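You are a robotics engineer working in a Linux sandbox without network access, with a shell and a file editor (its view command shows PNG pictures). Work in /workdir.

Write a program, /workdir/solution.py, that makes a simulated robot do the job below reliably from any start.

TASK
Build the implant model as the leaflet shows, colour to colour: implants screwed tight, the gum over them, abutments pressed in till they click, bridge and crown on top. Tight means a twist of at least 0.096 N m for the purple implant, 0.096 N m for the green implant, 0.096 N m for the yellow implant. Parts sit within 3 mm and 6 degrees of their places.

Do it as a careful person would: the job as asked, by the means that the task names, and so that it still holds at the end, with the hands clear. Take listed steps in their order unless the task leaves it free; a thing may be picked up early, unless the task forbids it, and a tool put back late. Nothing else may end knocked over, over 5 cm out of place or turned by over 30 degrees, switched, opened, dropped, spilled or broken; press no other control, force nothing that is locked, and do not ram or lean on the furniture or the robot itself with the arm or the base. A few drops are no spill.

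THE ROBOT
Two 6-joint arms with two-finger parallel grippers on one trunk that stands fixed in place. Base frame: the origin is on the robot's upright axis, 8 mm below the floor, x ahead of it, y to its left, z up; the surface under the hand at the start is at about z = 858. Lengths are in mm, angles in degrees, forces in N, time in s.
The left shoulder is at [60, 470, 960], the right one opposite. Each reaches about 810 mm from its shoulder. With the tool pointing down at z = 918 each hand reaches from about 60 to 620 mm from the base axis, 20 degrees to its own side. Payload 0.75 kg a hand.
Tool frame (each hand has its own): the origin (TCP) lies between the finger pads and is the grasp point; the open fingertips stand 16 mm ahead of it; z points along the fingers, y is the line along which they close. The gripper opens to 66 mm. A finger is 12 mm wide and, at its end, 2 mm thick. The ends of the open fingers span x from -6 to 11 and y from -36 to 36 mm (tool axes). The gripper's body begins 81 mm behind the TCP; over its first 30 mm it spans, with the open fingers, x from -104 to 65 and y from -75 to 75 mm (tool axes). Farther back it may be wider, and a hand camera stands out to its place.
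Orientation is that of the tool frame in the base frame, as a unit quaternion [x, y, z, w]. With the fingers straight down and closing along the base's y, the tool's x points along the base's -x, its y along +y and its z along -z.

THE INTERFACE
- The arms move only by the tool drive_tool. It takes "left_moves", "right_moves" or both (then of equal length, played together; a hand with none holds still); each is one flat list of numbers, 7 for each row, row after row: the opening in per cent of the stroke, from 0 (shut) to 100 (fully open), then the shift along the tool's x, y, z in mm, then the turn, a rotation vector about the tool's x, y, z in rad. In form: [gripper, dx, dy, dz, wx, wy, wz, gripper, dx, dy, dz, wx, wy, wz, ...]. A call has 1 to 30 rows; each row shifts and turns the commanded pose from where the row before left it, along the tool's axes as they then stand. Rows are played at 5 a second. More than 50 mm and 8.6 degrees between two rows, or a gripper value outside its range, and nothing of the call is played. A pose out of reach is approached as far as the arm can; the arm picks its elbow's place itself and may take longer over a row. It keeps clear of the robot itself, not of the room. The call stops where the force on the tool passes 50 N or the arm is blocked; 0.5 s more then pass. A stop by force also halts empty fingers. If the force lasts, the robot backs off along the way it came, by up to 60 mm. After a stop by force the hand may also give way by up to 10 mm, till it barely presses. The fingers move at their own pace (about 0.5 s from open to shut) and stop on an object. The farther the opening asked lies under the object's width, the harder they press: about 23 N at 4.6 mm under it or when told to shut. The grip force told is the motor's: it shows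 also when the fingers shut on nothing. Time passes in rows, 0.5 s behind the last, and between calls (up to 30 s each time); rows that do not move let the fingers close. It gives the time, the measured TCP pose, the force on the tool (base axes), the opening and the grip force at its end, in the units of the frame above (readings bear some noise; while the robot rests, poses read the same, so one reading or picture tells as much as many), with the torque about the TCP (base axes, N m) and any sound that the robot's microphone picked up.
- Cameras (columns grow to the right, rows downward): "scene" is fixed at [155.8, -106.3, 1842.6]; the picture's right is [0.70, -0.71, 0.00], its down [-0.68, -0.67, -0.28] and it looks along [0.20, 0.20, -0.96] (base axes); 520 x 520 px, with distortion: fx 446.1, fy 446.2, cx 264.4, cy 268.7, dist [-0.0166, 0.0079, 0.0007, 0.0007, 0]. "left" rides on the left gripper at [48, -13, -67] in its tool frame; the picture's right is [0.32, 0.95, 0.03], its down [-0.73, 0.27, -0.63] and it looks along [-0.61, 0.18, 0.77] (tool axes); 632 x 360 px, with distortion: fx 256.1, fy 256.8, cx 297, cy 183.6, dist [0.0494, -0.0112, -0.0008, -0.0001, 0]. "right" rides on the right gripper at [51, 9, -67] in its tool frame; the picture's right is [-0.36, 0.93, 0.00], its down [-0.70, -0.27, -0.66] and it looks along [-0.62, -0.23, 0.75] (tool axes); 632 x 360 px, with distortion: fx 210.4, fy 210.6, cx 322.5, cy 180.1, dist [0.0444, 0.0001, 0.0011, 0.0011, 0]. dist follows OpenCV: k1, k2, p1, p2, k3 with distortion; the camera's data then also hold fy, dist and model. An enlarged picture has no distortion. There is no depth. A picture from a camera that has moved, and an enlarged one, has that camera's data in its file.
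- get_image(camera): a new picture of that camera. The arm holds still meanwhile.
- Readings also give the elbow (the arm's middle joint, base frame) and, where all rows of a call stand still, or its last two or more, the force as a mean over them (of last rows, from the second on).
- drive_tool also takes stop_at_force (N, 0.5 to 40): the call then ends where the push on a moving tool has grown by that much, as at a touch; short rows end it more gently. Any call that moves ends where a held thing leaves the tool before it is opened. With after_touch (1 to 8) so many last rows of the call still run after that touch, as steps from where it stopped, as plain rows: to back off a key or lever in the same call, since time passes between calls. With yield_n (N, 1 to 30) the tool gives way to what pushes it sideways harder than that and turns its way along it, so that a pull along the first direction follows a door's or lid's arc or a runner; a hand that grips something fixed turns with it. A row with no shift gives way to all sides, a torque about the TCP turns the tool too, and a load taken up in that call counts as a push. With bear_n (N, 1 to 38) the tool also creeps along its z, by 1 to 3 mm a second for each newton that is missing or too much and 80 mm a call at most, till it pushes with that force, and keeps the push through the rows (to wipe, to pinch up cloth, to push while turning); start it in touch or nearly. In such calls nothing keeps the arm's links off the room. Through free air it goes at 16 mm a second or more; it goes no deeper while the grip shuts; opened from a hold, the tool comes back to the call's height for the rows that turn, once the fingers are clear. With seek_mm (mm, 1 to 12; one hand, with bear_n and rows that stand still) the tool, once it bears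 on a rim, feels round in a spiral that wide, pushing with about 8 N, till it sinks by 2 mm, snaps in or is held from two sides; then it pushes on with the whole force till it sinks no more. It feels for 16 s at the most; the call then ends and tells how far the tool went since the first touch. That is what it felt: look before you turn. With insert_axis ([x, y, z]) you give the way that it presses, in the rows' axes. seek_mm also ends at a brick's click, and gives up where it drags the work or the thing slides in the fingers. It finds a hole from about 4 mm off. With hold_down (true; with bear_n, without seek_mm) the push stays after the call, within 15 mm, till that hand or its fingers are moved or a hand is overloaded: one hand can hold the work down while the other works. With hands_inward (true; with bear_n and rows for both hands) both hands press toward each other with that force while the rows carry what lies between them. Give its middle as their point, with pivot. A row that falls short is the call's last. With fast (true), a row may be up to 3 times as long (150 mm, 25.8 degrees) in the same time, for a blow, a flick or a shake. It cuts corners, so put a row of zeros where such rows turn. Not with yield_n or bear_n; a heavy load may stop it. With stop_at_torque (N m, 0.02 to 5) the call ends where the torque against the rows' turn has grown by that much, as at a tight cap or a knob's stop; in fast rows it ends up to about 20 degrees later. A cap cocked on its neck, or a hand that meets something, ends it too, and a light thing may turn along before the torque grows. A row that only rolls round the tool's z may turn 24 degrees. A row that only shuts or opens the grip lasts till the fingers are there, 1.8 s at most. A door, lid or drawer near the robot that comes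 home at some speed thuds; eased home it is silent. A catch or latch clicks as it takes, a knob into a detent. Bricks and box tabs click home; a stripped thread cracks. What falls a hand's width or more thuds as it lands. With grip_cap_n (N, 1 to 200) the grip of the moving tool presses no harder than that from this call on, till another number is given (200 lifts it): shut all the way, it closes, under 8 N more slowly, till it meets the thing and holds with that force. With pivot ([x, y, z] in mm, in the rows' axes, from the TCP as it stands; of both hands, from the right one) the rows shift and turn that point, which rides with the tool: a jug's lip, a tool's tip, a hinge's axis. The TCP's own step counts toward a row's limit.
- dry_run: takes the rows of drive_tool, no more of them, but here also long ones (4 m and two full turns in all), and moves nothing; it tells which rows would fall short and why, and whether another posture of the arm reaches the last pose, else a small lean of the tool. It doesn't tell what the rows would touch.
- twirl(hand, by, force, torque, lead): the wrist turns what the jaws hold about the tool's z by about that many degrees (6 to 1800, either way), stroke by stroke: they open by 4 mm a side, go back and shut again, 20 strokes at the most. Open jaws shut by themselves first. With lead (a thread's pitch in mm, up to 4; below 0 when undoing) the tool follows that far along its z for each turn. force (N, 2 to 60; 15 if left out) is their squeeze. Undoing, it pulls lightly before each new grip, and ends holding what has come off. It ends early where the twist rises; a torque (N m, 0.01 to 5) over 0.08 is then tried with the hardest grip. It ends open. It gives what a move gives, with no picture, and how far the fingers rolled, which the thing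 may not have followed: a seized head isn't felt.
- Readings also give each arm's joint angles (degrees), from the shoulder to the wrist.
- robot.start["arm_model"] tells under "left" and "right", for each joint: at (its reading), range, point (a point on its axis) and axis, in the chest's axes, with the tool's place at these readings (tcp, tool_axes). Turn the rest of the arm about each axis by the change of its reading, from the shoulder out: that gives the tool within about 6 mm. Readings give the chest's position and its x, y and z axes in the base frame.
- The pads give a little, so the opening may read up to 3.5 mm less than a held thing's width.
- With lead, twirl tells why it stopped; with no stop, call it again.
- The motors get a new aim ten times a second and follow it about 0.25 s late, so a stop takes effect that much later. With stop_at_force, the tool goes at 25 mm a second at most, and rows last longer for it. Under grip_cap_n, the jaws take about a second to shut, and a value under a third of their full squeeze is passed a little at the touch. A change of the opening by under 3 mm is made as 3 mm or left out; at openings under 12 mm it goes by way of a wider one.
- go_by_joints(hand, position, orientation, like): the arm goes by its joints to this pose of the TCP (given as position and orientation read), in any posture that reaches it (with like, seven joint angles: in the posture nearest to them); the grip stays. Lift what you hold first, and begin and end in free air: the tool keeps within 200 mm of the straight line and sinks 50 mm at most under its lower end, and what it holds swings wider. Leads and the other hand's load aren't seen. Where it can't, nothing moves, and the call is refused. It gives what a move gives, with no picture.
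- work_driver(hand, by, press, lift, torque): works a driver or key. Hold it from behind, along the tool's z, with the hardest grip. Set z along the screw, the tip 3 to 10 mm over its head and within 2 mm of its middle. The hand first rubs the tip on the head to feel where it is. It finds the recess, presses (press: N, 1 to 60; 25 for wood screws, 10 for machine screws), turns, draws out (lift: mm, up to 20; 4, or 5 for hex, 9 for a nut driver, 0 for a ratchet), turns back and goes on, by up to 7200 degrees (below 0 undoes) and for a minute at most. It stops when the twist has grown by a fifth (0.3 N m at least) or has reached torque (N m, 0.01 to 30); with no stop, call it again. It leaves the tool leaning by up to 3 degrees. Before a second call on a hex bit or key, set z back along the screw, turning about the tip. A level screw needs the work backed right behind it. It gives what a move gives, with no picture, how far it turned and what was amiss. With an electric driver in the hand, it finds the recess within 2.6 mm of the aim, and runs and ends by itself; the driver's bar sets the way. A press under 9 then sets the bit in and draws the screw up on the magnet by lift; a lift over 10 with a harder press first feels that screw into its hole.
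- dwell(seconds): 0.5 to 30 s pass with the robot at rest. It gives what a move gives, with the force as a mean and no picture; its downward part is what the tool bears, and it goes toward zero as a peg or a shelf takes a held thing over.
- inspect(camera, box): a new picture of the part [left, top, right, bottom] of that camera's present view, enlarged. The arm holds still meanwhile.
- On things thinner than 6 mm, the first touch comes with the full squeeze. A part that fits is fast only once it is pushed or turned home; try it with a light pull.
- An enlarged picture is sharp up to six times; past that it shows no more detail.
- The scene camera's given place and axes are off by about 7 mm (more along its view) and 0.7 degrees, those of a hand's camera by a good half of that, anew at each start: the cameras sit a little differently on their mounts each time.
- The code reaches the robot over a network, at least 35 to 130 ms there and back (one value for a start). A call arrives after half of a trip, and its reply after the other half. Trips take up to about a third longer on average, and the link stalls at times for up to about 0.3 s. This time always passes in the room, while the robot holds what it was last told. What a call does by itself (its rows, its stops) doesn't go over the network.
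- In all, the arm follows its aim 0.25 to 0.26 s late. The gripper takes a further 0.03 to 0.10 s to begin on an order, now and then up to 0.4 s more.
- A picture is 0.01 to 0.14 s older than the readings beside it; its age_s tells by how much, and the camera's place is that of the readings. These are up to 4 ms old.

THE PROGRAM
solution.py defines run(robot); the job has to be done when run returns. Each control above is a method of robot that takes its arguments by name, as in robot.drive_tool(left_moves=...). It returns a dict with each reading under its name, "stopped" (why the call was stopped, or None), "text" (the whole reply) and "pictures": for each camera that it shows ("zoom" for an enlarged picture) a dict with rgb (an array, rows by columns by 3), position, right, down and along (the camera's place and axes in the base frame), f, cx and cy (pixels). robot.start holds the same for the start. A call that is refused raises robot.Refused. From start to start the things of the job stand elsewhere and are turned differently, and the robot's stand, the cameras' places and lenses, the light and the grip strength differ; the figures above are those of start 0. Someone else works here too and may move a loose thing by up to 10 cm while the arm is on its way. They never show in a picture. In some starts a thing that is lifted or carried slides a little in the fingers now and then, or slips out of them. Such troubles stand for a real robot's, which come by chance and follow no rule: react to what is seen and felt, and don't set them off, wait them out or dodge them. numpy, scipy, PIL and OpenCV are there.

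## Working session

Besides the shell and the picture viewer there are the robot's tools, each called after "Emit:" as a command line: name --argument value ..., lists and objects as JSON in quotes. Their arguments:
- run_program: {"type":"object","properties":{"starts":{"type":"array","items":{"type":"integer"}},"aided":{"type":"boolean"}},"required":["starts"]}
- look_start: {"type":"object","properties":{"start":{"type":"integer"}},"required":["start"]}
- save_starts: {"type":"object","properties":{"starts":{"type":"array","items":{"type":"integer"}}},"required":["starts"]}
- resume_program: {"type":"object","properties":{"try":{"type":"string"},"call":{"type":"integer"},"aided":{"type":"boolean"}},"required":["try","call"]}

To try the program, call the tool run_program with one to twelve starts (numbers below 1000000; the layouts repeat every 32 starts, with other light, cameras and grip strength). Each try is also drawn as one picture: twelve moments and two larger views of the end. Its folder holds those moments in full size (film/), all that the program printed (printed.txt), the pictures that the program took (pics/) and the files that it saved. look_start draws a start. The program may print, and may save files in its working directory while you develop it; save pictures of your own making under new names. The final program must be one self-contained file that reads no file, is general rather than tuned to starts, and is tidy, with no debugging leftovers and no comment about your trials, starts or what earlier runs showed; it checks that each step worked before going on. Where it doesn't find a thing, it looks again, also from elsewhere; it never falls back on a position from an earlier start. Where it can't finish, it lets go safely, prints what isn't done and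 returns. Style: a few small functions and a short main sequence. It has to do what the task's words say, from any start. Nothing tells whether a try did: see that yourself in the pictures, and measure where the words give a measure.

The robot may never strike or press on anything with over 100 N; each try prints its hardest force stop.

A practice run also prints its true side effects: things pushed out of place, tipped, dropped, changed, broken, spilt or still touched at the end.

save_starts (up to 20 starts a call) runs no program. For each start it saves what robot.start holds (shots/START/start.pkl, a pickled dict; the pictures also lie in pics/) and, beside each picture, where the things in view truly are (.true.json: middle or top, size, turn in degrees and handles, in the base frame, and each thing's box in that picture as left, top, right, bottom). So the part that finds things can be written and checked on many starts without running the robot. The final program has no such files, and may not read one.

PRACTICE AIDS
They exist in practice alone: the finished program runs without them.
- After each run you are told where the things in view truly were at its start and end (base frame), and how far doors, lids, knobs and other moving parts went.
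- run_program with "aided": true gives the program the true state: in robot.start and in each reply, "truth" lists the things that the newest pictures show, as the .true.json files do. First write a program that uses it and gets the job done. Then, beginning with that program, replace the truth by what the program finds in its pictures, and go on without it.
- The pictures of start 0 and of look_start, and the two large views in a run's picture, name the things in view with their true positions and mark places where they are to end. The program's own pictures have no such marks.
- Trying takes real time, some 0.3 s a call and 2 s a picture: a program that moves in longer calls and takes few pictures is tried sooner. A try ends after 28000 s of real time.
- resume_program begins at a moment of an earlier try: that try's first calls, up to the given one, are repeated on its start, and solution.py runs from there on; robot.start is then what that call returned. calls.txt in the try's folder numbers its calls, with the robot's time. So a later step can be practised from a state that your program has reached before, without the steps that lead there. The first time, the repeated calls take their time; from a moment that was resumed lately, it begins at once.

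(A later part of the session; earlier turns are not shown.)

```bash
cd /workdir && cat src/70_plan.py src/80_handle.py
```

```text
# ---------------------------------------------------------------- choosing grasps

HOVER = 24.0
Grasp = collections.namedtuple("Grasp", "tool width merit")
Reach = collections.namedtuple("Reach", "score arm tool opening width place")
SNUG, ROOMY, CRAMPED = [(4, 0)], [(7, 0)], [(7, 0), (3.5, 0), (6, 3), (6, -3)]


def grasp(point, facing, lean, roll, depth):
    """The tool's pose on a part: the pads close on a point, `depth` mm ahead of the TCP."""
    return pose(turn(Z, facing) @ turn(X, roll) @ turn(Y, 180 + lean), point) @ pose(position=(-3.3, 0, -depth))


def round_grasps(part):
    """Across the part, best with its lower end towards the camera, or end to end.

    Each seat: height, radius, the leans from the axis, depths and merit."""
    shank = 7 + COLOURS.index(part.colour)
    seats, blind = {"implant": ([(37, 12, 0, 180, (6, 9), 0), (40, 12, 0, 60, (10.5,), -3),
                                 (19, shank, 75, 180, (8, 11), -3), (9, shank, 60, 180, (10,), -5)], 1),
                    "abutment": ([(22.5, 7, 0, 90, (9.5, 11), 0), (10.5, 11, 0, 180, (8, 11), -3)], 3)}[part.kind]
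    for height, radius, least, most, depths, merit in seats:
        for lean, depth in itertools.product(np.arange(-172.5, 181, 7.5), depths):
            if least <= abs(lean) <= most:
                yield Grasp(grasp(height * part.scale * Z, 0, lean, 0, depth), 2 * radius * part.scale,
                            merit - .6 * (depth - depths[0]) - blind * (35 < lean < 95))
    for facing, depth in itertools.product((0, 180), (9, 12)):
        tool = pose(turn(X, 90), part.shape.middle) @ grasp(0 * Z, facing, 0, 0, depth)
        yield Grasp(tool, 2 * part.shape.half[2], -8)


def flat_grasps(part):
    """Across the part; a bridge also from top to bottom. Each seat: place along the part, facing and merit."""
    seats, height, width, depth = {"gum": ([(15, 0, 0), (40, 0, -2), (-42, 0, -2)], 8, 48, 10),
                                   "bridge": ([(0, 0, 0), (42, 0, -4), (-42, 0, -4)], 16, 38, 6),
                                   "crown": ([(0, 0, 0), (0, 90, -3)], 16, 37.5, 6)}[part.kind]
    leans = range(-50, 51, 10) if part.kind == "gum" else range(-170, 181, 10)
    for (x, facing, merit), flip, lean in itertools.product(seats, (0, 180), leans):
        point, merit = np.array([x, 0, height]) * part.scale, merit - (min(abs(lean), 60) / 40) ** 2
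        for roll in (0, -12, 12):
            yield Grasp(grasp(point, facing + flip, lean, roll, depth), width * part.scale, merit - abs(roll) / 2)
        if part.kind == "bridge":
            yield Grasp(grasp(point, flip, lean, 90, 14), 33 * part.scale, merit)


def stand_grasps(stand):
    half = stand.shape.half
    for face, x, flip, lean in itertools.product(range(4), (0, -40, 40), (0, 180), (0, -20, 20, -40, 40)):
        width, height = half[[2, 1] if face % 2 else [1, 2]]
        tool = pose(turn(X, 90 * face), stand.shape.middle) @ grasp([x, 0, height - 7], flip, lean, 0, 8)
        yield Grasp(tool, 2 * width, -abs(x) / 20)


@functools.lru_cache(None)
def grasps(thing):
    kind = round_grasps if thing.round else stand_grasps if thing.kind == "stand" else flat_grasps
    return Grasp(*map(np.array, zip(*kind(thing))))


def twins(part, place):
    """The poses in which the part looks just the same."""
    if part.round:
        place = pose(turn(Z, heading(place[:, 2])) @ turn(Y, angle(place[:3, 2], Z)), place[:3, 3])
    return place @ pose(turn(Z, np.arange(0, 360, 15 if part.round else 180 if part.colour == "ivory" else 360)))


def raised(tools, height):
    """Tool poses drawn up in the plane of the fingers."""
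    up = Z - tools[..., :3, 1] * tools[..., 2:3, 1]
    return pose(tools[..., :3, :3], tools[..., :3, 3] + height * up / norm(up, axis=-1, keepdims=True))


def straddles(part, place, tools, opening):
    """Whether the open fingers pass by the part itself on their way down to these poses."""
    tips = hand_balls(opening)[hand_balls(opening)[:, 2] > -15]
    tools = np.array([raised(tools, height) for height in (0, 5, 10, 16)])
    points = tips[:, :3] @ tools[..., :3, :3].swapaxes(-1, -2) + tools[..., None, :3, 3]
    gaps = part.shape.room(place, points.reshape(-1, 3), np.resize(tips[:, 3], points.size // 3))
    return gaps.reshape(points.shape[:3]).min(axis=(0, 2)) > 1.5


def rate(bench, arm, part, place, tools, opening):
    """Scores tool poses at a part by their room, reach and lean; those that can't be had get minus infinity."""
    postures = np.array([arm.solve(raised(tools, height)) for height in (0, 9, HOVER)])
    margins, scores = joint_margin(postures).min(0), np.full(len(tools), -np.inf)
    some = np.flatnonzero(margins > 0)
    some = some[straddles(part, place, tools[some], opening)]
    if len(some):
        room = bench.room(arm, postures[:, some].reshape(-1, 6), opening, [part])
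        gaps, floor = np.reshape(room, (2, 3, -1)).min(1)
        floor += np.clip(bench.table - part.lowest(place), 0, 4)
        lean = np.degrees(np.arccos(-tools[some, 2, 2].clip(-1)))
        score = 4 * np.log(gaps.clip(1, 8) / 8) + 5 * (gaps - 1).clip(None, 0) + floor.clip(None, 0)
        score += (margins[some].clip(0, 10) - 10) / 4
        score -= (lean / 50) ** 2 + 6 * abs(tools[some, 2, 1])
        score += 2 * (apart(tools[some], part.favourite) < 14) - 4 * sum(apart(tools[some], t) < 20 for t in part.missed)
        scores[some] = np.where((gaps > -3) & (floor > -1.5), score, -np.inf)
    return scores


def reaches(bench, arm, part, place, spreads, only=None, roll=.6):
    """For each grasp of the part at that place, the best way for the arm to have it, if there is one.

    spreads: the gaps that the open fingers may leave on each side, with a sideways shift."""
    holds, found = grasps(part), {}
    which = np.arange(len(holds.tool)) if only is None else np.array(list(only), int)
    tools = (twins(part, place)[:, None] @ holds.tool[which]).reshape(-1, 4, 4)
    which = np.resize(which, len(tools))
    keep = (tools[:, 2, 2] < -.05) & (abs(tools[:, 2, 1]) < roll)
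    for (side, shift), width in itertools.product(spreads, set(holds.width[which[keep]])):
        some, opening = keep & (holds.width[which] == width), min(width + 2 * side, WIDEST)
        poses = tools[some] @ pose(position=shift * Y)
        scores = rate(bench, arm, part, place, poses, opening) - abs(shift) / 2 - abs(side - spreads[0][0]) / 2
        for k, tool, score in zip(which[some], poses, scores + holds.merit[which[some]]):
            if score > (found[k].score if k in found else -np.inf):
                found[k] = Reach(score, arm, tool, opening, width, place)
    return found


def carry_to(bench, arm, place, spreads):
    """The way to have the held part at a place without changing the grasp, if there is one."""
    like = apart(twins(arm.held, arm.held.place)[:, None] @ grasps(arm.held).tool, arm.tool).min(0).argmin()
    return reaches(bench, arm, arm.held, place, spreads, [like], .9 if toppled(arm.held) else .3).get(like)


def best_pair(takes, puts):
    """The best (score, take, put) that share a grasp."""
    pairs = [(takes[k].score + puts[k].score, takes[k], puts[k]) for k in takes.keys() & puts.keys()]
    return max(pairs, key=lambda pair: pair[0], default=(-np.inf, None, None))


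def clearance(thing, place, solids):
    points = np.linspace(thing.shape.corners[::5], np.roll(thing.shape.corners[::5], 7, axis=0), 9).reshape(-1, 3)
    return min(shape.room(at, apply(place, points), np.zeros(len(points))).min() for shape, at in solids)


def neighbours(part, things, distance):
    """Those of the things that are within a distance of the part, the nearest first."""
    gaps = {thing: clearance(part, part.place, [(thing.shape, thing.place)]) for thing in things}
    return [thing for thing in sorted(gaps, key=gaps.get) if gaps[thing] < distance]


def lies_on(thing, base):
    offset = (apply(inv(base.place), thing.middle()) - base.shape.middle) / base.shape.half
    return max(abs(offset[:2])) < 1 and offset[2] > .2


def toppled(part):
    """By how many degrees a bridge has rolled over, if it is too far to be set upright in one go."""
    roll = abs(heading(part.place[2, 2:0:-1]))
    return roll if part.kind == "bridge" and roll > 50 else 0


def rests(part):
    """How to lay a part down: as it mostly lies, or else a step nearer to that, from which it may topple on."""
    if part.kind == "crown" and part.place[2, 2] < -.7:
        return [turn(X, 90), turn(Y, 90)]
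    roll = max(step for step in (0, 36, 92, 130) if step <= .85 * toppled(part))
    return [turn(X, roll) @ part.attitudes[0]] * 3


def free_places(bench, part):
    """Poses on the table, clear of everything, in random order."""
    random, solids = np.random.default_rng(0), bench.solids(part, *bench.arms)
    spots = bench.jaw.place[:3, 3] + random.uniform([-100, -330, 15], [170, 400, 15], (900, 3))
    sizes = np.full(len(spots), part.shape.half[1] + 12)
    gaps = np.min([shape.room(place, spots, sizes) for shape, place in solids], axis=0)
    spots = spots[(gaps > 15) & (bench.top.room(spots, 0 * sizes) < -25)]
    spots = spots[np.argsort(norm(spots - bench.jaw.place[:3, 3], axis=1) * random.uniform(.2, 1, len(spots)))]
    for spot, rest in itertools.product(spots, rests(part)):
        place = part.resting(turn(Z, random.uniform(0, 360)) @ rest, spot, bench.table + toppled(part) / 30)
        if clearance(part, place, solids) > 14:
            yield place


def plan_move(bench, part, goal, direct=True):
    """A take and a put: straight to the goal, or else to a place on the table from which the goal can be reached."""
    takes = {arm: reaches(bench, arm, part, part.place, CRAMPED) for arm in bench.arms}
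    puts = {arm: reaches(bench, arm, part, goal, SNUG, roll=.1) for arm in bench.arms}
    best = max((best_pair(takes[arm], puts[arm] if direct else {}) for arm in bench.arms), key=lambda pair: pair[0])
    roll = .9 if toppled(part) else .24
    for count, place in enumerate(itertools.islice(free_places(bench, part), 400)):
        if best[0] > -8 - count / 20 or not any(takes.values()):
            break
        there = {arm: reaches(bench, arm, part, place, ROOMY, {*takes[arm], *puts[arm]}, roll) for arm in bench.arms}
        onward = max(-50 - abs(place[1, 3]) / 20, *(best_pair(there[arm], puts[arm])[0] for arm in bench.arms))
        for arm in bench.arms:
            score, take, put = best_pair(takes[arm], there[arm])
            best = max(best, (score / 2 + onward - 3, take, put), key=lambda pair: pair[0])
    return best[1:]


def plan_aside(bench, thing, part):
    """A take and a put that move a thing a little away from a part; a stand stays near where it first was."""
    solids, home, places = bench.solids(thing, part, *bench.arms), bench.homes[thing], []
    now = clearance(part, part.place, [(thing.shape, thing.place)])
    for way, far, spin in itertools.product(range(0, 360, 30), (15, 25, 35), (0, -12, 12)):
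        place = moved(thing.place, np.r_[turn(Z, way)[:, 0] * far, 0, 0, spin])
        middle, turned = apply(place, thing.shape.middle), 90 - abs(90 - angle(place[:3, 0], home[:3, 0]))
        strays = thing.kind == "stand" and (norm(middle - apply(home, thing.shape.middle)) > 37 or turned > 15)
        gain = clearance(part, part.place, [(thing.shape, place)]) - now
        if gain > 7 and not strays and bench.top.room(middle[None], np.zeros(1)) < -5:
            places.append((gain + 3 * min(clearance(thing, place, solids), 5) - far / 10 - abs(spin) / 6, place))
    takes = {arm: reaches(bench, arm, thing, thing.place, CRAMPED) for arm in bench.arms}
    pairs = [(worth, best_pair(takes[arm], reaches(bench, arm, thing, place, SNUG, takes[arm])))
             for worth, place in sorted(places, key=lambda p: -p[0])[:15] for arm in bench.arms]
    return max(pairs, key=lambda p: p[0] + p[1][0] / 2, default=(0, [None] * 3))[1][1:]


# ---------------------------------------------------------------- handling


def refit(thing, start, view, slack, axes=np.eye(3)):
    """Fits a thing from where it is thought to be, or else from where its colours are."""
    found = thing.fit(start, view, slack, 4, axes)
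    if found[1] > .8:
        return found
    start = thing.fit(overlay(thing.shape, start, view, 15)[0], view, slack, 8, axes)[0]
    other = thing.fit(start, view, slack, 4, axes)
    return other if other[1] > found[1] + .1 else found


def visible(bench, arm, joints, thing):
    """How many points of a thing's outline the hand's camera would see from a posture."""
    tool = arm.tool_at(joints)
    hand = [(hand_shape(round(arm.width)), tool)] + ([(arm.held.shape, tool @ arm.grasp)] if arm.held else [])
    view = View(arm.camera.whole, tool @ arm.camera.mount, 1).behind(hand + bench.solids(thing, arm, arm.held))
    return len(outline(thing.shape, thing.place, view)[0])


def glimpse(bench, arm, thing):
    """Measures a thing anew with the hand's camera; tells whether it was about where it was thought to be."""
    view = arm.camera.look(thing.corners(), 10).behind(bench.solids(thing))
    level = not thing.round and abs(thing.place[2, :3]).max() > .998
    found = refit(thing, thing.place, view, [5, 5, 3, .5, .5, 5] if level else [5, 5, 3, 10, 10, 10])
    if found[1] < .7 and thing.odd:
        anew = recognise(bench, thing, view, thing.middle(), heading(thing.place[:, 0]))
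        found = max(found, anew, key=lambda f: f[1])
    if found[1] > .55:
        bench.found(thing, found[0])
    return found[1] > .55


def visit(bench, arm, thing, near):
    """Measures a thing from a posture with a good view, close to a given one; tells whether it was seen."""
    tool = arm.tool_at(near)
    beside = np.array([arm.solve(shifted(tool, side * tool[:3, 1])) for side in range(-75, 76, 25)])
    postures = [near, *free(bench, arm, beside, 10), *viewpoints(bench, arm, thing.middle(), (150, 240))[:40]]
    postures.sort(key=lambda joints: norm((joints - near) * SWEEP) - min(visible(bench, arm, joints, thing), 140))
    return any(travel(bench, arm, joints) and glimpse(bench, arm, thing) for joints in postures[:15:5])


def hover(bench, arm, posture):
    """Measures the jaw's place anew and takes the arm to a posture that depends on it."""
    return visit(bench, arm, bench.jaw, posture()) and travel(bench, arm, posture())


def check_hold(bench, arm):
    """Tells whether the part is seen in the hand, and measures how it sits, as it may have slid or swung."""
    part = arm.held
    if not part or part.kind == "stand":
        return bool(part)
    view, axes = arm.camera.look(part.corners(), 12).behind(bench.solids(part)), arm.tool[:3, :3]
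    best = part.fit(part.place, view, [2, .5, 2, 1.5, 6, 1.5], 4, axes)
    for swung, slid in itertools.product((0, 25, -25, 50, -50, 75, -75), (0 * Z, 7 * Z, 7 * X, -7 * X)):
        if best[1] > .72:
            break
        place = arm.tool @ pose(turn(Y, swung), PADS + slid) @ pose(position=-PADS) @ arm.grasp
        for reach in (8, 4):
            place, score = part.fit(place, view, [3, .7, 3, 2, 10, 2], reach, axes)
        best = (place, score) if score > best[1] + .08 else best
    if best[1] > .4:
        part.place, arm.grasp = best[0], inv(arm.tool) @ best[0]
    return best[1] > .4


def descend(arm, tool, height, tolerance):
    """Lines the hand up over a pose, then sinks on to it; tells whether nothing was in the way."""
    above = raised(tool, height)
    if abs(tool[2, 1]) < .1:
        above = arm.tool_at(arm.dipped(arm.solve(tool), -height))
    arm.settle(above, [tolerance, tolerance, 4, 2, 2, 2])
    arm.follow([arm.joints + arm.solve(tool) - arm.solve(above)], .15)
    if arm.tool[2, 3] - tool[2, 3] < 10:
        arm.settle(tool, [1.5, 1.5, 1.2, 3, 3, 3], tries=5)
    return arm.tool[2, 3] - tool[2, 3] < 4 and not arm.bears()


def take_up(bench, part, take):
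    arm, arm.opening = take.arm, take.opening
    park(bench, bench.other(arm))
    if travel(bench, arm, arm.solve(raised(take.tool, HOVER))) and descend(arm, take.tool, HOVER, 1.0):
        arm.grip(0)
        if abs(arm.width - take.width + 1.5) < 4.5:
            arm.held, arm.grasp, arm.source = part, inv(arm.tool) @ part.place, take
            arm.grasp[1, 3] -= apply(arm.grasp, part.shape.middle)[1]
            arm.rise(10 if part.kind == "stand" else 40)
            return check_hold(bench, arm) or bool(arm.held)
    part.missed.append(take.tool)
    let_go(arm, min(arm.width + 6, take.opening))
    return False


def let_go(arm, opening, height=40):
    arm.held = None
    arm.grip(opening)
    if abs(arm.tool[2, 1]) > .3:
        arm.follow([arm.solve(raised(arm.tool, height))], .2)
    arm.dip(-height, .3)


def fetch(bench, part, plan):
    """Takes a part in hand, planning anew after each close look; returns where it is to be put."""
    take, put = plan()
    for leeway in (16, 24, 32, np.inf, np.inf):
        arm = take.arm if take else bench.nearest_arm(part.middle())
        park(bench, bench.other(arm))
        if take:
            arm.opening, part.favourite = take.opening, take.tool
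            if not travel(bench, arm, arm.solve(raised(take.tool, HOVER + 14))):
                part.missed.append(take.tool)
        if not (take and glimpse(bench, arm, part) or visit(bench, arm, part, arm.joints) or sweep(bench, part)):
            break
        for other in neighbours(part, [bench.jaw, *bench.loose(part)], 20):
            if visible(bench, arm, arm.joints, other) > 40:
                glimpse(bench, arm, other)
        take, put = plan()
        if take is None:
            break
        if take.arm is arm and apart(take.tool, part.favourite) < leeway:
            return put if take_up(bench, part, take) else None
    return None


def tool_for(part, grasp, place, like):
    """The tool pose, nearest to a given one, that brings a part in that grasp to a place."""
    held = like @ grasp
    if part.round:
        return pose(swing(held[:3, 2], place[:3, 2]) @ held[:3, :3], place[:3, 3]) @ inv(grasp)
    return min(twins(part, place), key=lambda twin: apart(twin, held)) @ inv(grasp)


def set_down(bench, put):
    """Lowers the held part to a resting place and lets go."""
    arm, part = put.arm, put.arm.held
    tool = tool_for(part, arm.grasp, put.place, put.tool)
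    if travel(bench, arm, arm.dipped(arm.solve(tool), -15)) and (check_hold(bench, arm) or arm.held):
        arm.dip(part.lowest(part.place) - part.lowest(put.place) + 3)
        let_go(arm, put.opening)


def put_away(bench):
    """Lays whatever is still in a hand on a free spot of the table, or else where it came from."""
    for arm in bench.arms:
        for place in itertools.islice(free_places(bench, arm.held), 400) if arm.held else ():
            if put := carry_to(bench, arm, place, ROOMY):
                set_down(bench, put)
            if not arm.held:
                break
        if arm.held:
            set_down(bench, arm.source)


def shift_by_plan(bench, thing, plan):
    if put := fetch(bench, thing, plan):
        set_down(bench, put)
    return put is not None


def make_room(bench, part):
    """Moves the nearest thing that hems a part in a little away from it; tells whether there was one to move."""
    return any(shift_by_plan(bench, thing, lambda: plan_aside(bench, thing, part))
               for thing in neighbours(part, bench.loose(part), 16) if not lies_on(part, thing))
```

```bash
cd /workdir && cat src/90_task.py
```

```text
# ---------------------------------------------------------------- the steps of the job

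PITCH, THREAD = 4, 10.5
CLICK_FORCE = 45
STIFF, TIGHT = .12, .3  # N m at the wrist's motor, of which about .05 is its own friction
ENTRY = {"implant": 0, "gum": HEAD_HEIGHT, "abutment": HEAD_HEIGHT, "bridge": 35, "crown": 35}
SEATED = {"implant": THREAD - SHANK_LENGTH, "gum": 0, "abutment": HEAD_HEIGHT - PIN_LENGTH, "bridge": 17, "crown": 17}
INSIDE = {"implant": 8, "gum": 10, "abutment": 4.5, "bridge": 14, "crown": 14}
PRESS_AT = {"gum": (5, 0, 15), "abutment": (0, 0, 30), "bridge": (0, 0, 26), "crown": (0, 0, 26)}


def goal_of(bench, part):
    return bench.seat(part, max(SEATED[part.kind], -14))


def height(bench, part):
    """How far the part is above its seat."""
    return (inv(bench.seat(part, SEATED[part.kind])) @ part.place)[2, 3]


def unclicked(bench, *newest):
    """Whether one of the abutments put in was not heard to click, or was heard to pop out again."""
    mounted = sum(part.kind == "abutment" and part.level is not None for part in bench.things.values())
    return mounted + len(newest) > sum(arm.clicks for arm in bench.arms)


def press(bench, arm, part, most):
    """Pushes the held part down, till it clicks or up to a force; tells whether it has found its way in."""
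    clicks = arm.clicks
    for force in range(0, most, 3):
        if not arm.held or arm.clicks > clicks or most < CLICK_FORCE and height(bench, part) < 1:
            break
        if force > 6 and height(bench, part) > INSIDE[part.kind]:
            break
        arm.push(3, part.middle())
    return arm.held and (arm.clicks > clicks or height(bench, part) < INSIDE[part.kind])


def fingertip_posture(bench, part, point):
    """The arm and its most upright posture that set the shut fingertips on a point of a part."""
    for lean, arm, facing in itertools.product(range(0, 61, 10), bench.arms, (0, 90, -90, 45, -45)):
        tool = pose(turn(Z, heading(point - arm.shoulder)) @ turn(Y, 180 - lean) @ turn(Z, facing), point)
        joints = arm.solve(tool @ pose(position=(3 * np.sign(tool[2, 0].round(1)) - 4, 0, -16)))
        if joint_margin(joints) > 3 and bench.room(arm, joints[None], 0, [part, bench.jaw, *bench.arms])[0] > 4:
            return arm, joints
    raise Trouble(f"the {part.name} is out of reach for pressing")


def press_on(bench, part, most, along=0):
    """Presses on a part in its place with the shut fingertips, till a click or up to a force."""
    point = apply(goal_of(bench, part), (PRESS_AT[part.kind] + along * X) * part.scale)
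    arm, joints = fingertip_posture(bench, part, point)
    park(bench, bench.other(arm))
    arm.opening, clicks = 0, arm.clicks
    if travel(bench, arm, arm.dipped(joints, -30)):
        arm.settle(arm.tool_at(arm.dipped(joints, -20)), [.7, .7, 3, 3, 3, 5], 16 * Z)
        arm.dip(20)
        for _ in range(0, most, 3):
            if arm.clicks == clicks and apply(arm.tool, 16 * Z)[2] > point[2] - 6:
                arm.push(3, point)
        arm.ease()
        arm.dip(-30)


def sits(bench, arm, part):
    """Whether the part, now let go, is seen in its hole, or level on its seat."""
    view = arm.camera.look(part.corners(), 10).behind(bench.solids(part))
    place, score = refit(part, part.place, view, [1, 1, 2, 2, 2, 4])
    if score > .45:
        part.place = place
    elif not visit(bench, arm, part, arm.joints):
        return False
    off = min((gap(twin, part.place) for twin in twins(part, bench.seat(part, SEATED[part.kind]))), key=norm)
    if part.round:
        return np.all(abs(off) < [6, 6, 14, 12, 12, 180])
    return np.all(abs(off) < [5, 5, 5, 4, 4, 4]) and off[2] < 2.5


def within_reach(bench, arm, put):
    """Whether the held part can be brought to its place as it now sits in the hand."""
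    joints = arm.solve(tool_for(arm.held, arm.grasp, goal_of(bench, arm.held), put.tool))
    return joint_margin(joints) > -3 and np.min(bench.room(arm, joints[None], arm.width, [arm.held])) > -3


def insert(bench, part, put):
    """Lowers the held part on to its place and lets go once it is in; tells whether it is."""
    arm, planned = put.arm, inv(put.tool) @ put.place

    def above(clearance, aside=(0, 0, 0)):
        tool = tool_for(part, arm.grasp, bench.seat(part, ENTRY[part.kind] - 3), put.tool)
        return arm.dipped(arm.solve(shifted(tool, aside)), -3 - clearance)

    for aside in (0 * X, 0 * X, *turn(Z, [0, 180, 90, 270, 45, 225, 135, 315]) @ (1.6 * X)):
        if not (hover(bench, arm, lambda: above(32)) and check_hold(bench, arm) and within_reach(bench, arm, put)):
            break
        arm.follow([above(32), above(5)], .3)
        arm.settle(arm.tool_at(above(5, aside)), [.5, .5, 2, 1.2, 1.2, 4 if part.round else .5], arm.grasp[:3, 3])
        most = CLICK_FORCE if part.kind == "abutment" and norm((arm.grasp - planned)[:3, 3]) < 6 else 6
        inside = arm.held and arm.dip(height(bench, part)) and press(bench, arm, part, most)
        arm.ease()
        if inside:
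            let_go(arm, put.opening)
            return True
        arm.follow([above(12)], .2)
    return False


def on_head(arm, part, lean, rolls):
    """Postures that hold an implant's head, the hand leaning and rolled round the implant by these angles."""
    facings = pose(turn(Z, heading(part.middle() - arm.shoulder) - np.asarray(rolls)), part.place[:3, 3])
    return arm.solve(facings @ grasp(40 * part.scale * Z, 0, -lean, 0, 10.5))


def longest_stroke(bench, part):
    """The arm, its lean and the first and last angle of the longest free stroke round an implant."""
    found, rolls = [], np.arange(-160, 161, 4)
    for arm, lean in itertools.product(bench.arms, range(0, 46, 5)):
        postures = on_head(arm, part, lean, rolls)
        barred = rolls[(joint_margin(postures) < 0) | (bench.room(arm, postures, 34, [part, *bench.arms])[0] < 1)]
        first, last = max(barred[barred <= 0], default=-164) + 4, min(barred[barred >= 0], default=164) - 4
        if last - first > 30:
            found.append((last - first - 2 * lean, arm, lean, first, last))
    if not found:
        raise Trouble(f"the {part.name} is out of reach for turning")
    return max(found, key=lambda stroke: stroke[0])[1:]


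def twist(arm):
    return -np.dot(arm.reply[f"{arm.name}_moment"], arm.tool[:3, 2])


def stroke(bench, arm, part, lean, roll, last):
    """Turns the gripped implant on, bearing down so that the jaw stays put, in small steps near the end.

    Returns how sure it is to be tight: 2 for a hard stop, 1 for a stiff stretch, on which the pads may slip."""
    stiff = []
    while roll < last and len(stiff) < 9:
        near = part.level < 2 - SHANK_LENGTH
        step = min(48 if not near else 6 if not stiff else 2 if stiff[-1] < TIGHT else .7, last - roll)
        bench.fix(part, max(part.level - PITCH * step / 360, -SHANK_LENGTH))
        if not arm.follow(on_head(arm, part, lean, np.linspace(roll, roll + step, 7)[1:]), .8, 5):
            break
        if arm.width < 24 * part.scale - 4:
            break
        roll, stiff = roll + step, stiff + [twist(arm)] if near and twist(arm) > STIFF else []
        if stiff and (min(stiff[-2:]) > TIGHT or stiff[-1] > 1.3 * TIGHT):
            return 2
    return int(len(stiff) > 4 and max(stiff) > (STIFF + TIGHT) / 2)


def tighten(bench, part):
    """Screws an implant in, stroke by stroke, until it is felt tight in more than one grip."""
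    arm, lean, first, last = longest_stroke(bench, part)
    park(bench, bench.other(arm))
    arm.opening, sure, before = 34, 0, bench.jaw.place
    for _ in range(1500 // (last - first) + 4):
        start = max(first, -20) if sure else first
        if not hover(bench, arm, lambda: arm.dipped(on_head(arm, part, lean, start), -HOVER)):
            break
        jaw_turned, before = gap(bench.jaw.place, before)[5] > 4, bench.jaw.place
        if sure and jaw_turned:
            return True
        descend(arm, arm.tool_at(on_head(arm, part, lean, start)), HOVER, 1.2)
        gripped = arm.grip(0) and abs(arm.width - 24 * part.scale + 1) < 2.2
        felt = gripped and stroke(bench, arm, part, lean, start, last)
        sure = felt and sure + felt
        arm.ease()
        let_go(arm, 34, HOVER)
        if sure > 2 or not gripped:
            break
    return sure > 2


def screw_in(bench, part):
    """Tells whether the implant got tight, or else that it isn't in its hole after all."""
    level = SEATED[part.kind]
    for _ in range(4):
        bench.fix(part, level)
        if tighten(bench, part):
            return True
        refresh(bench, bench.jaw)
        level, part.level = part.level, None
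        if not sits(bench, bench.nearest_arm(part.middle()), part):
            return False
    raise Trouble(f"the {part.name} did not get tight")


def secure(bench, arm, part):
    """Finishes a part that has been put in its place; tells whether it is tight, clicked in or right down."""
    if part.kind == "implant":
        return sits(bench, arm, part) and screw_in(bench, part)
    if part.kind == "abutment":
        if unclicked(bench, part) and sits(bench, arm, part):
            press_on(bench, part, CLICK_FORCE)
        return not unclicked(bench, part)
    if sits(bench, arm, part):
        return True
    viewpoint = arm.joints
    press_on(bench, part, 15)
    part.place, arm.opening = shifted(part.place, -height(bench, part) * Z), WIDEST
    park(bench, bench.other(arm))
    return travel(bench, arm, viewpoint) and sits(bench, arm, part)


def clear_way(bench, part, eager):
    """Moves what lies on the part or on the jaw, or stands too near for a good grasp; tells whether it did."""
    for other in bench.loose(part):
        if other.kind in SEATED and (lies_on(other, part) or lies_on(other, bench.jaw)):
            if shift_by_plan(bench, other, lambda: plan_move(bench, other, goal_of(bench, other), direct=False)):
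                return True
    take = plan_move(bench, part, goal_of(bench, part))[0]
    return (eager or take is None or take.score < -7.5) and make_room(bench, part)


def mount(bench, part):
    """Gets a part on to its place from wherever it lies, by way of the table if it needs another grasp."""
    for attempt in range(16):
        refresh(bench, part)
        goal = goal_of(bench, part)
        put = not clear_way(bench, part, attempt > 5) and fetch(bench, part, lambda: plan_move(bench, part, goal))
        if put and put.place is not goal:
            set_down(bench, put)
        elif put and within_reach(bench, put.arm, put) and insert(bench, part, put) and secure(bench, put.arm, part):
            return bench.fix(part, -SHANK_LENGTH if part.kind == "implant" else SEATED[part.kind])
        put_away(bench)
    raise Trouble(f"the {part.name} would not go on its place")


def click_again(bench, teeth):
    """Presses on the teeth, over their abutments, if one of these has popped out meanwhile."""
    for along in (-42, 42, -42, 42) if teeth.kind == "bridge" else (0, 0):
        if unclicked(bench):
            press_on(bench, teeth, CLICK_FORCE, along)
    if unclicked(bench):
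        print(f"An abutment under the {teeth.name} has not clicked in again.")


def run(robot):
    bench = Bench(robot)
    steps = [f"{c} implant" for c in COLOURS] + ["gum"] + [f"{c} abutment" for c in COLOURS] + ["bridge", "crown"]
    try:
        prepare(bench)
        while steps:
            part = bench.things[steps[0]]
            mount(bench, part)
            if part.colour == "ivory":
                click_again(bench, part)
            steps.pop(0)
    except (Trouble, robot.Refused) as trouble:
        print(f"Stopped: {trouble}. Not done: {', '.join(steps)}.")
    with contextlib.suppress(Trouble, robot.Refused):
        put_away(bench)
        park(bench)
```

```bash
cd /workdir && cat src/60_bench.py
```

```text
# ---------------------------------------------------------------- the bench: what is where, and ways between it


class Trouble(Exception):
    """A step that can't be done."""


class Bench:
    def __init__(self, robot):
        self.robot, self.scene = robot, Camera(robot, "scene")
        self.arms = [Arm(robot, "left"), Arm(robot, "right")]
        self.things, self.homes = make_things(), {}
        self.jaw, self.table, self.top, self.fences = self.things["jaw"], 850.0, None, []

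    def other(self, arm):
        return self.arms[arm is self.arms[0]]

    def nearest_arm(self, point):
        return min(self.arms, key=lambda arm: norm(arm.shoulder - point))

    def grow(self, factor):
        for thing in self.things.values():
            thing.resize(thing.scale * factor)

    def seat(self, part, level):
        """The pose of a part over its place, at a level above the jaw's top."""
        x = {"gum": 0, "bridge": 21, "crown": HOLE_X["yellow"]}.get(part.kind, HOLE_X.get(part.colour))
        return self.jaw.place @ pose(position=part.scale * np.array([x, 0, JAW_TOP + level]))

    def fix(self, part, level):
        """Notes a part as mounted; the gum counts as a piece of the jaw from then on."""
        part.level, part.place = level, self.seat(part, level)
        if part.kind == "gum":
            self.jaw.models[0] += [(corners + JAW_TOP * Z, *rest) for corners, *rest in part.models[0]]
            self.jaw.colour, part.place = part.colour, None
            self.jaw.resize(self.jaw.scale)

    def found(self, thing, place):
        thing.place = place
        self.homes.setdefault(thing, place)
        for part in self.things.values():
            if part.level is not None and part.place is not None:
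                part.place = self.seat(part, part.level)

    def loose(self, without):
        """The things, but one, that may be lifted."""
        return [t for t in self.things.values() if t.place is not None and t.level is None and t is not without
                and t.kind not in ("jaw", "leaflet", "lamp")]

    def rivals(self, thing):
        """The things that this one may be mistaken for."""
        return [t for t in self.things.values()
                if t.colour == thing.colour and t is not thing and t.level is None and t.kind != "lamp"]

    def solids(self, *without):
        things = [(t.shape, t.place) for t in self.things.values() if t.place is not None and t not in without]
        return things + [body for arm in self.arms if arm not in without for body in arm.bodies()]

    def room(self, arm, joints, opening, without=(), load=None):
        """For each posture, the arm's least gap to the things, and to the table."""
        points, radii = arm.balls(joints, opening, load)
        flat, sizes = points.reshape(-1, 3), np.tile(radii, len(points))
        gaps = [shape.room(place, flat, sizes) for shape, place in self.solids(arm, *without) + self.fences]
        return np.min(gaps, axis=0).reshape(len(points), -1).min(1), (points[..., 2] - radii).min(1) - self.table


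def routes(arm, goal):
    yield [goal]
    for lift in (25, 50, 90, 150):
        yield [arm.dipped((arm.joints + goal) / 2, -lift), goal]
        yield [arm.dipped(arm.joints, -lift), arm.dipped(goal, -lift), goal]
    for lift, shoulder, elbow in itertools.product((50, 120), (-15, -40), (80, 110)):
        tucked = [np.r_[end[0], shoulder, elbow, end[3:]] for end in (arm.joints, goal)]
        yield [arm.dipped(arm.joints, -lift), *tucked, arm.dipped(goal, -lift), goal]
    random = np.random.default_rng(0)
    for spread in np.linspace(5, 30, 150):
        first, last = arm.dipped(arm.joints, -random.uniform(0, 80)), arm.dipped(goal, -random.uniform(0, 80))
        between = np.linspace(first, last, 5)[1:-1:2] + random.normal(0, spread, (2, 6))
        yield [first, *np.clip(between, LOWEST, HIGHEST), last, goal]


def travel(bench, arm, goal):
    """Takes an arm to a posture by the lowest way that keeps clear of everything."""
    best, least = None, 12.0
    for route in routes(arm, goal):
        postures = subdivide(np.array([arm.joints, *route]))
        things, table = bench.room(arm, postures, arm.width, [arm.held], arm.load())
        gaps = np.minimum(things, table - 8)
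        gone = np.r_[0, np.cumsum(abs(np.diff(postures, axis=0)).max(1))]
        lack = np.max(np.minimum(18, np.minimum(gaps[0] + gone / 2, gaps[-1] + (gone[-1] - gone) / 2)) - gaps)
        if lack < least:
            best, least = route, lack
        if lack < 1:
            break
    return best is not None and arm.follow(best, .7 if arm.held else 1)


def park(bench, *arms):
    for arm in arms or bench.arms:
        if abs(arm.joints - arm.parked).max() > 8:
            if not any(travel(bench, arm, arm.parked) for _ in range(3)):
                raise Trouble(f"the {arm.name} arm found no free way back")
            arm.jump(arm.parked)


# ---------------------------------------------------------------- finding things

AREAS = {"jaw": (3000, 25000), "gum": (1500, 16000), "bridge": (1500, 12000), "crown": (400, 5000),
         "stand": (1200, 25000), "lamp": (2000, 16000), "implant": (60, 2500), "abutment": (40, 2000)}


def recognise(bench, thing, view, spot, way, *ignored):
    """Tries the attitudes of a thing on the patch near a spot; returns the best pose and its score."""
    view.behind(bench.solids(thing, *ignored))
    reach, best = .7 * thing.shape.radius, (None, 0)
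    rounds = (thing.attitudes, False, 0), (thing.odd, False, .04), (thing.odd and thing.attitudes + thing.odd, True, .08)
    for rotations, on_top, doubt in rounds:
        slack = [10, 10, 10, 20, 20, 20] if thing.round or doubt else [15, 15, 4, 1, 1, 10]
        guesses = [thing.resting(turn(Z, way) @ rotation, spot, bench.table) for rotation in rotations]
        guesses = [overlay(thing.shape, grounded(bench, thing, guess, view, on_top), view, reach) for guess in guesses]
        for guess, _ in sorted(guesses, key=lambda guess: -guess[1])[:6]:
            place, score = thing.fit(grounded(bench, thing, guess, view, on_top), view, slack, 4 + reach / 10)
            if .3 < score < .8:
                place, score = thing.fit(place, view, slack, 3)
            seen, whole = outline(thing.shape, place, view)
            score *= min(1, len(seen) / (.4 * whole + 1))
            if score - doubt > best[1]:
                far = norm(place[:3, 3] - view.eye) > 400
                best = grounded(bench, thing, place, view, on_top) if far else place, score - doubt
            if best[1] > .85:
                return best
    return best


def grounded(bench, thing, place, view, on_top):
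    """Slides a pose along the sight line to the table, or as far above it as keeps it out of the other things.

    With on_top, it ends in front of them all."""
    core = apply(place, {"implant": 37, "abutment": 16}.get(thing.kind, 8) * thing.scale * Z)
    lifts = np.arange(0, 120 if thing.odd else 1, 1.5) + bench.table - thing.lowest(place)
    steps = np.outer(lifts, (core - view.eye) / min(core[2] - view.eye[2], -1))
    free = np.ones(len(steps), bool)
    for other in bench.things.values():
        if other.kind in ("jaw", "stand", "gum") and other.place is not None:
            free &= other.shape.room(other.place, core + steps, np.full(len(steps), 5.0)) > 0
    return shifted(place, steps[np.argmax(np.minimum.accumulate(free[::-1])[::-1] if on_top else free)])


def search(bench, thing, camera, views):
    """Looks closely at each patch in the views that may be the thing; sets its place if it is found.

    A patch counts the less, the better it also suits another thing of that colour."""
    level, radius = bench.table + min(thing.shape.half[2], 25), min(thing.shape.radius, 120)
    spots, best, least = [], (None, 0), .33 if thing.kind == "lamp" else .6
    for view in views:
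        for spot, way in blobs(view.behind(bench.solids(thing)), thing.colour, level, AREAS[thing.kind]):
            if 180 < spot[0] < 850 and all(norm(spot - other) > 12 for other, _ in spots):
                spots.append((spot, way))
    last_seen = [350, 0, 0] if thing.place is None else thing.middle()
    for spot, way in sorted(spots, key=lambda s: norm(s[0] - last_seen)):
        view = camera.look([spot], 1.2 * radius + 15)
        place, score = recognise(bench, thing, view, spot, way)
        if score > least:
            rival = max([.5] + [recognise(bench, other, view, spot, way, thing)[1] for other in bench.rivals(thing)])
            if score > min(rival, .8):
                best = max(best, (place, score - (rival - .5) / 2), key=lambda found: found[1])
        if best[1] > .8:
            break
    if best[0] is not None:
        bench.found(thing, best[0])
    return best[0] is not None


def overview(bench):
    return [bench.scene.look([[480, y, bench.table]], 290, balance=True) for y in (0, 300, -280)]


def find_leaflet(bench):
    leaflet, behind = bench.things["leaflet"], bench.jaw.place[:3, 3] + [260, 120, 0]
    view, found = bench.scene.look([behind + 100 * Z], 380).behind(bench.solids(leaflet)), []
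    for scale, yaw in itertools.product((.95, .975, 1, 1.025), range(-110, -69, 10)):
        leaflet.resize(scale)
        guess = overlay(leaflet.shape, pose(turn(Z, yaw), behind), view, 160)[0]
        found.append((*leaflet.fit(overlay(leaflet.shape, guess, view, 40)[0], view, [40, 40, 3, 1, 1, 8], 25), scale))
    leaflet.place, _, scale = max(found, key=lambda f: f[1])
    leaflet.resize(scale)


def survey(bench):
    find_leaflet(bench)
    views = overview(bench)
    for kind in ("stand", "lamp", "gum", "bridge", "crown", "implant", "abutment"):
        for thing in bench.things.values():
            if thing.kind == kind:
                search(bench, thing, bench.scene, views)
    feet = np.vstack([t.corners() for t in bench.things.values() if t.place is not None])[:, :2]
    bench.fences, bench.top = [], Piece([(*foot, z) for foot in feet[ConvexHull(feet).vertices] for z in (0, 2000)])


def stays(bench, thing, views):
    """Whether one of the views shows a thing where it is thought to be."""
    return thing.place is not None and any(
        fit(thing.shape, thing.place, view.behind(bench.solids(thing)), [2, 2, 1, 1, 1, 2], 3)[1] > .6
        for view in views if view.holds(view.project(thing.middle())))


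def sweep(bench, thing):
    """Looks for a thing with the hands' cameras, all over the table."""
    spots = [bench.jaw.place[:3, 3] + [x, y, 0] for x in (0, 140) for y in range(-375, 400, 150)]
    for spot in sorted(spots, key=lambda spot: spot[1] if thing.place is None else norm(spot - thing.middle())):
        arm = bench.nearest_arm(spot)
        park(bench, bench.other(arm))
        arm.opening = WIDEST
        postures = viewpoints(bench, arm, spot, (200, 300))
        for posture in sorted(postures, key=lambda joints: (arm.tool_at(joints) @ arm.camera.mount)[2, 2])[:1]:
            if travel(bench, arm, posture) and search(bench, thing, arm.camera, [arm.camera.look()]):
                return True
    return False


def refresh(bench, wanted):
    """With the arms out of the way, finds again whatever is no longer in its place."""
    for _ in range(2):
        park(bench)
        views = overview(bench)
        lost = [t for t in bench.things.values() if t.level is None and t.kind not in ("leaflet", "lamp")
                and not (stays(bench, t, views) or search(bench, t, bench.scene, views))]
        lost = [t for t in lost if (t is wanted or t.place is None) and not sweep(bench, t)]
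        if wanted not in lost:
            return
        for thing in bench.rivals(wanted):
            thing.place = None
    raise Trouble(f"the {wanted.name} was not found")


# ---------------------------------------------------------------- calibration on the jaw


def free(bench, arm, postures, distance):
    """Those of the postures that are within reach and that far from everything."""
    postures = postures[joint_margin(postures) > 0][:500]
    if len(postures):
        postures = postures[np.minimum(*bench.room(arm, postures, arm.opening, [arm.held], arm.load())) > distance]
    return postures


def viewpoints(bench, arm, target, distances):
    """Free postures in which the hand's camera faces the target."""
    random = np.random.default_rng(0)
    facing = Rotation.random(20000, rng=random).as_matrix()
    eyes = target - facing[:, :, 2] * random.uniform(*distances, (len(facing), 1))
    tools = pose(facing @ turn(X, -12), eyes) @ inv(arm.camera.mount)
    postures = arm.solve(tools[(facing[:, 2, 2] < -.5) & (tools[:, 2, 2] < -.4)])
    return free(bench, arm, postures[joint_margin(postures) > 3], 22)


def unlike(postures, start, count):
    """Some of the postures, as different from each other as may be."""
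    chosen = [start]
    for _ in range(min(count, len(postures))):
        chosen.append(postures[norm((postures[:, None] - chosen) * SWEEP, axis=2).min(1).argmax()])
    return chosen[1:]


def sight_jaw(bench, arm):
    """Pictures the jaw from all round; returns the joints and the jaw's pose in the camera for each view."""
    jaw, sights, fingers = bench.jaw, [], []
    postures = unlike(viewpoints(bench, arm, jaw.middle(), (180, 300)), arm.joints, 12)
    while postures:
        postures.sort(key=lambda joints: abs(joints - arm.joints).max())
        if not travel(bench, arm, postures.pop(0)):
            continue
        view = arm.camera.look(balance=True).behind(arm.bodies())
        place = overlay(jaw.shape, jaw.place, view, 60)[0]
        for reach in (12, 8, 3):
            place, score = jaw.fit(place, view, [20, 20, 20, 5, 5, 5], reach)
        if score > .6:
            sights.append((arm, arm.joints, inv(view.camera) @ place))
        place, score = fit(fingertips(arm.width), arm.tool, view.behind([]), [4, 4, 4, .3, .3, .3], 8)
        fingers.append(inv(view.camera) @ place)
    park(bench, arm)
    return sights, np.median(fingers, axis=0)[:3, 3]


def calibrate(bench):
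    """Finds the joints' offsets, the cameras' true seats, the things' size and the table's height."""
    jaw, cameras = bench.jaw, [arm.camera for arm in bench.arms] + [bench.scene]
    view = bench.scene.look(jaw.corners(), 15).behind(bench.solids(jaw))
    from_above = inv(view.camera) @ jaw.fit(jaw.place, view, [20, 20, 40, 3, 3, 3], 5)[0]
    (left, right), fingers = zip(*[sight_jaw(bench, arm) for arm in bench.arms])
    sights, weights = left + right, np.ones((len(left + right), 1))

    def unpack(x):
        mounts = [moved(camera.mount, step) for camera, step in zip(cameras, x[12:30].reshape(3, 6))]
        return x[:12].reshape(2, 6), mounts, pose(turn(Z, x[33]), x[30:33]), 1 + x[34] / 100

    def misses(x):
        offsets, mounts, place, growth = unpack(x)
        seen = [(arm.tool_at(joints + offsets[bench.arms.index(arm)]) @ mounts[bench.arms.index(arm)], sight)
                for arm, joints, sight in sights] + [(mounts[2], from_above)]
        out = np.array([gap(place, camera @ pose(sight[:3, :3], growth * sight[:3, 3])) for camera, sight in seen])
        return np.r_[np.ravel(out[:-1] * weights / np.repeat([.5, .25], 3)), out[-1] / [1, 1, 2, .4, .4, .1],
                     np.ravel([apply(mount, seen) for mount, seen in zip(mounts, fingers)]) / .5,
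                     x[:30] / ([1, .7, .7, 3, 3, 3] * 2 + [4, 4, 4, .5, .5, .5] * 2 + [8, 8, 12, .7, .7, .7])]

    x = np.r_[np.zeros(30), jaw.place[:3, 3], heading(jaw.place[:, 0]), 0]
    for _ in range(3):
        result = least_squares(misses, x, method="lm", x_scale=1.0, max_nfev=300)
        x, spread = result.x, norm(result.fun[:6 * len(sights)].reshape(-1, 6), axis=1, keepdims=True) / weights
        weights = 1 / np.hypot(1, (spread / 4) ** 2)
    offsets, mounts, jaw.place, growth = unpack(x)
    for camera, mount in zip(cameras, mounts):
        camera.mount = mount
    for arm, offset in zip(bench.arms, offsets):
        arm.offsets = arm.offsets + offset
        arm.note(arm.reply)
    bench.grow(growth)
    bench.table = jaw.place[2, 3]
    return min(len(left), len(right)) > 4 and np.median(spread) < 4


def prepare(bench):
    for arm in bench.arms:
        arm.jump(arm.parked)
    for scale in (.96, .92, 1, .88, 1.04, .94, .98):
        bench.grow(scale / bench.jaw.scale)
        if search(bench, bench.jaw, bench.scene, overview(bench)):
            bench.fences = [(Shape(fence_model()), pose(turn(Z, -90), bench.jaw.place[:3, 3]))]
            if calibrate(bench):
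                return survey(bench)
    raise Trouble("the jaw model was not seen well enough")
```

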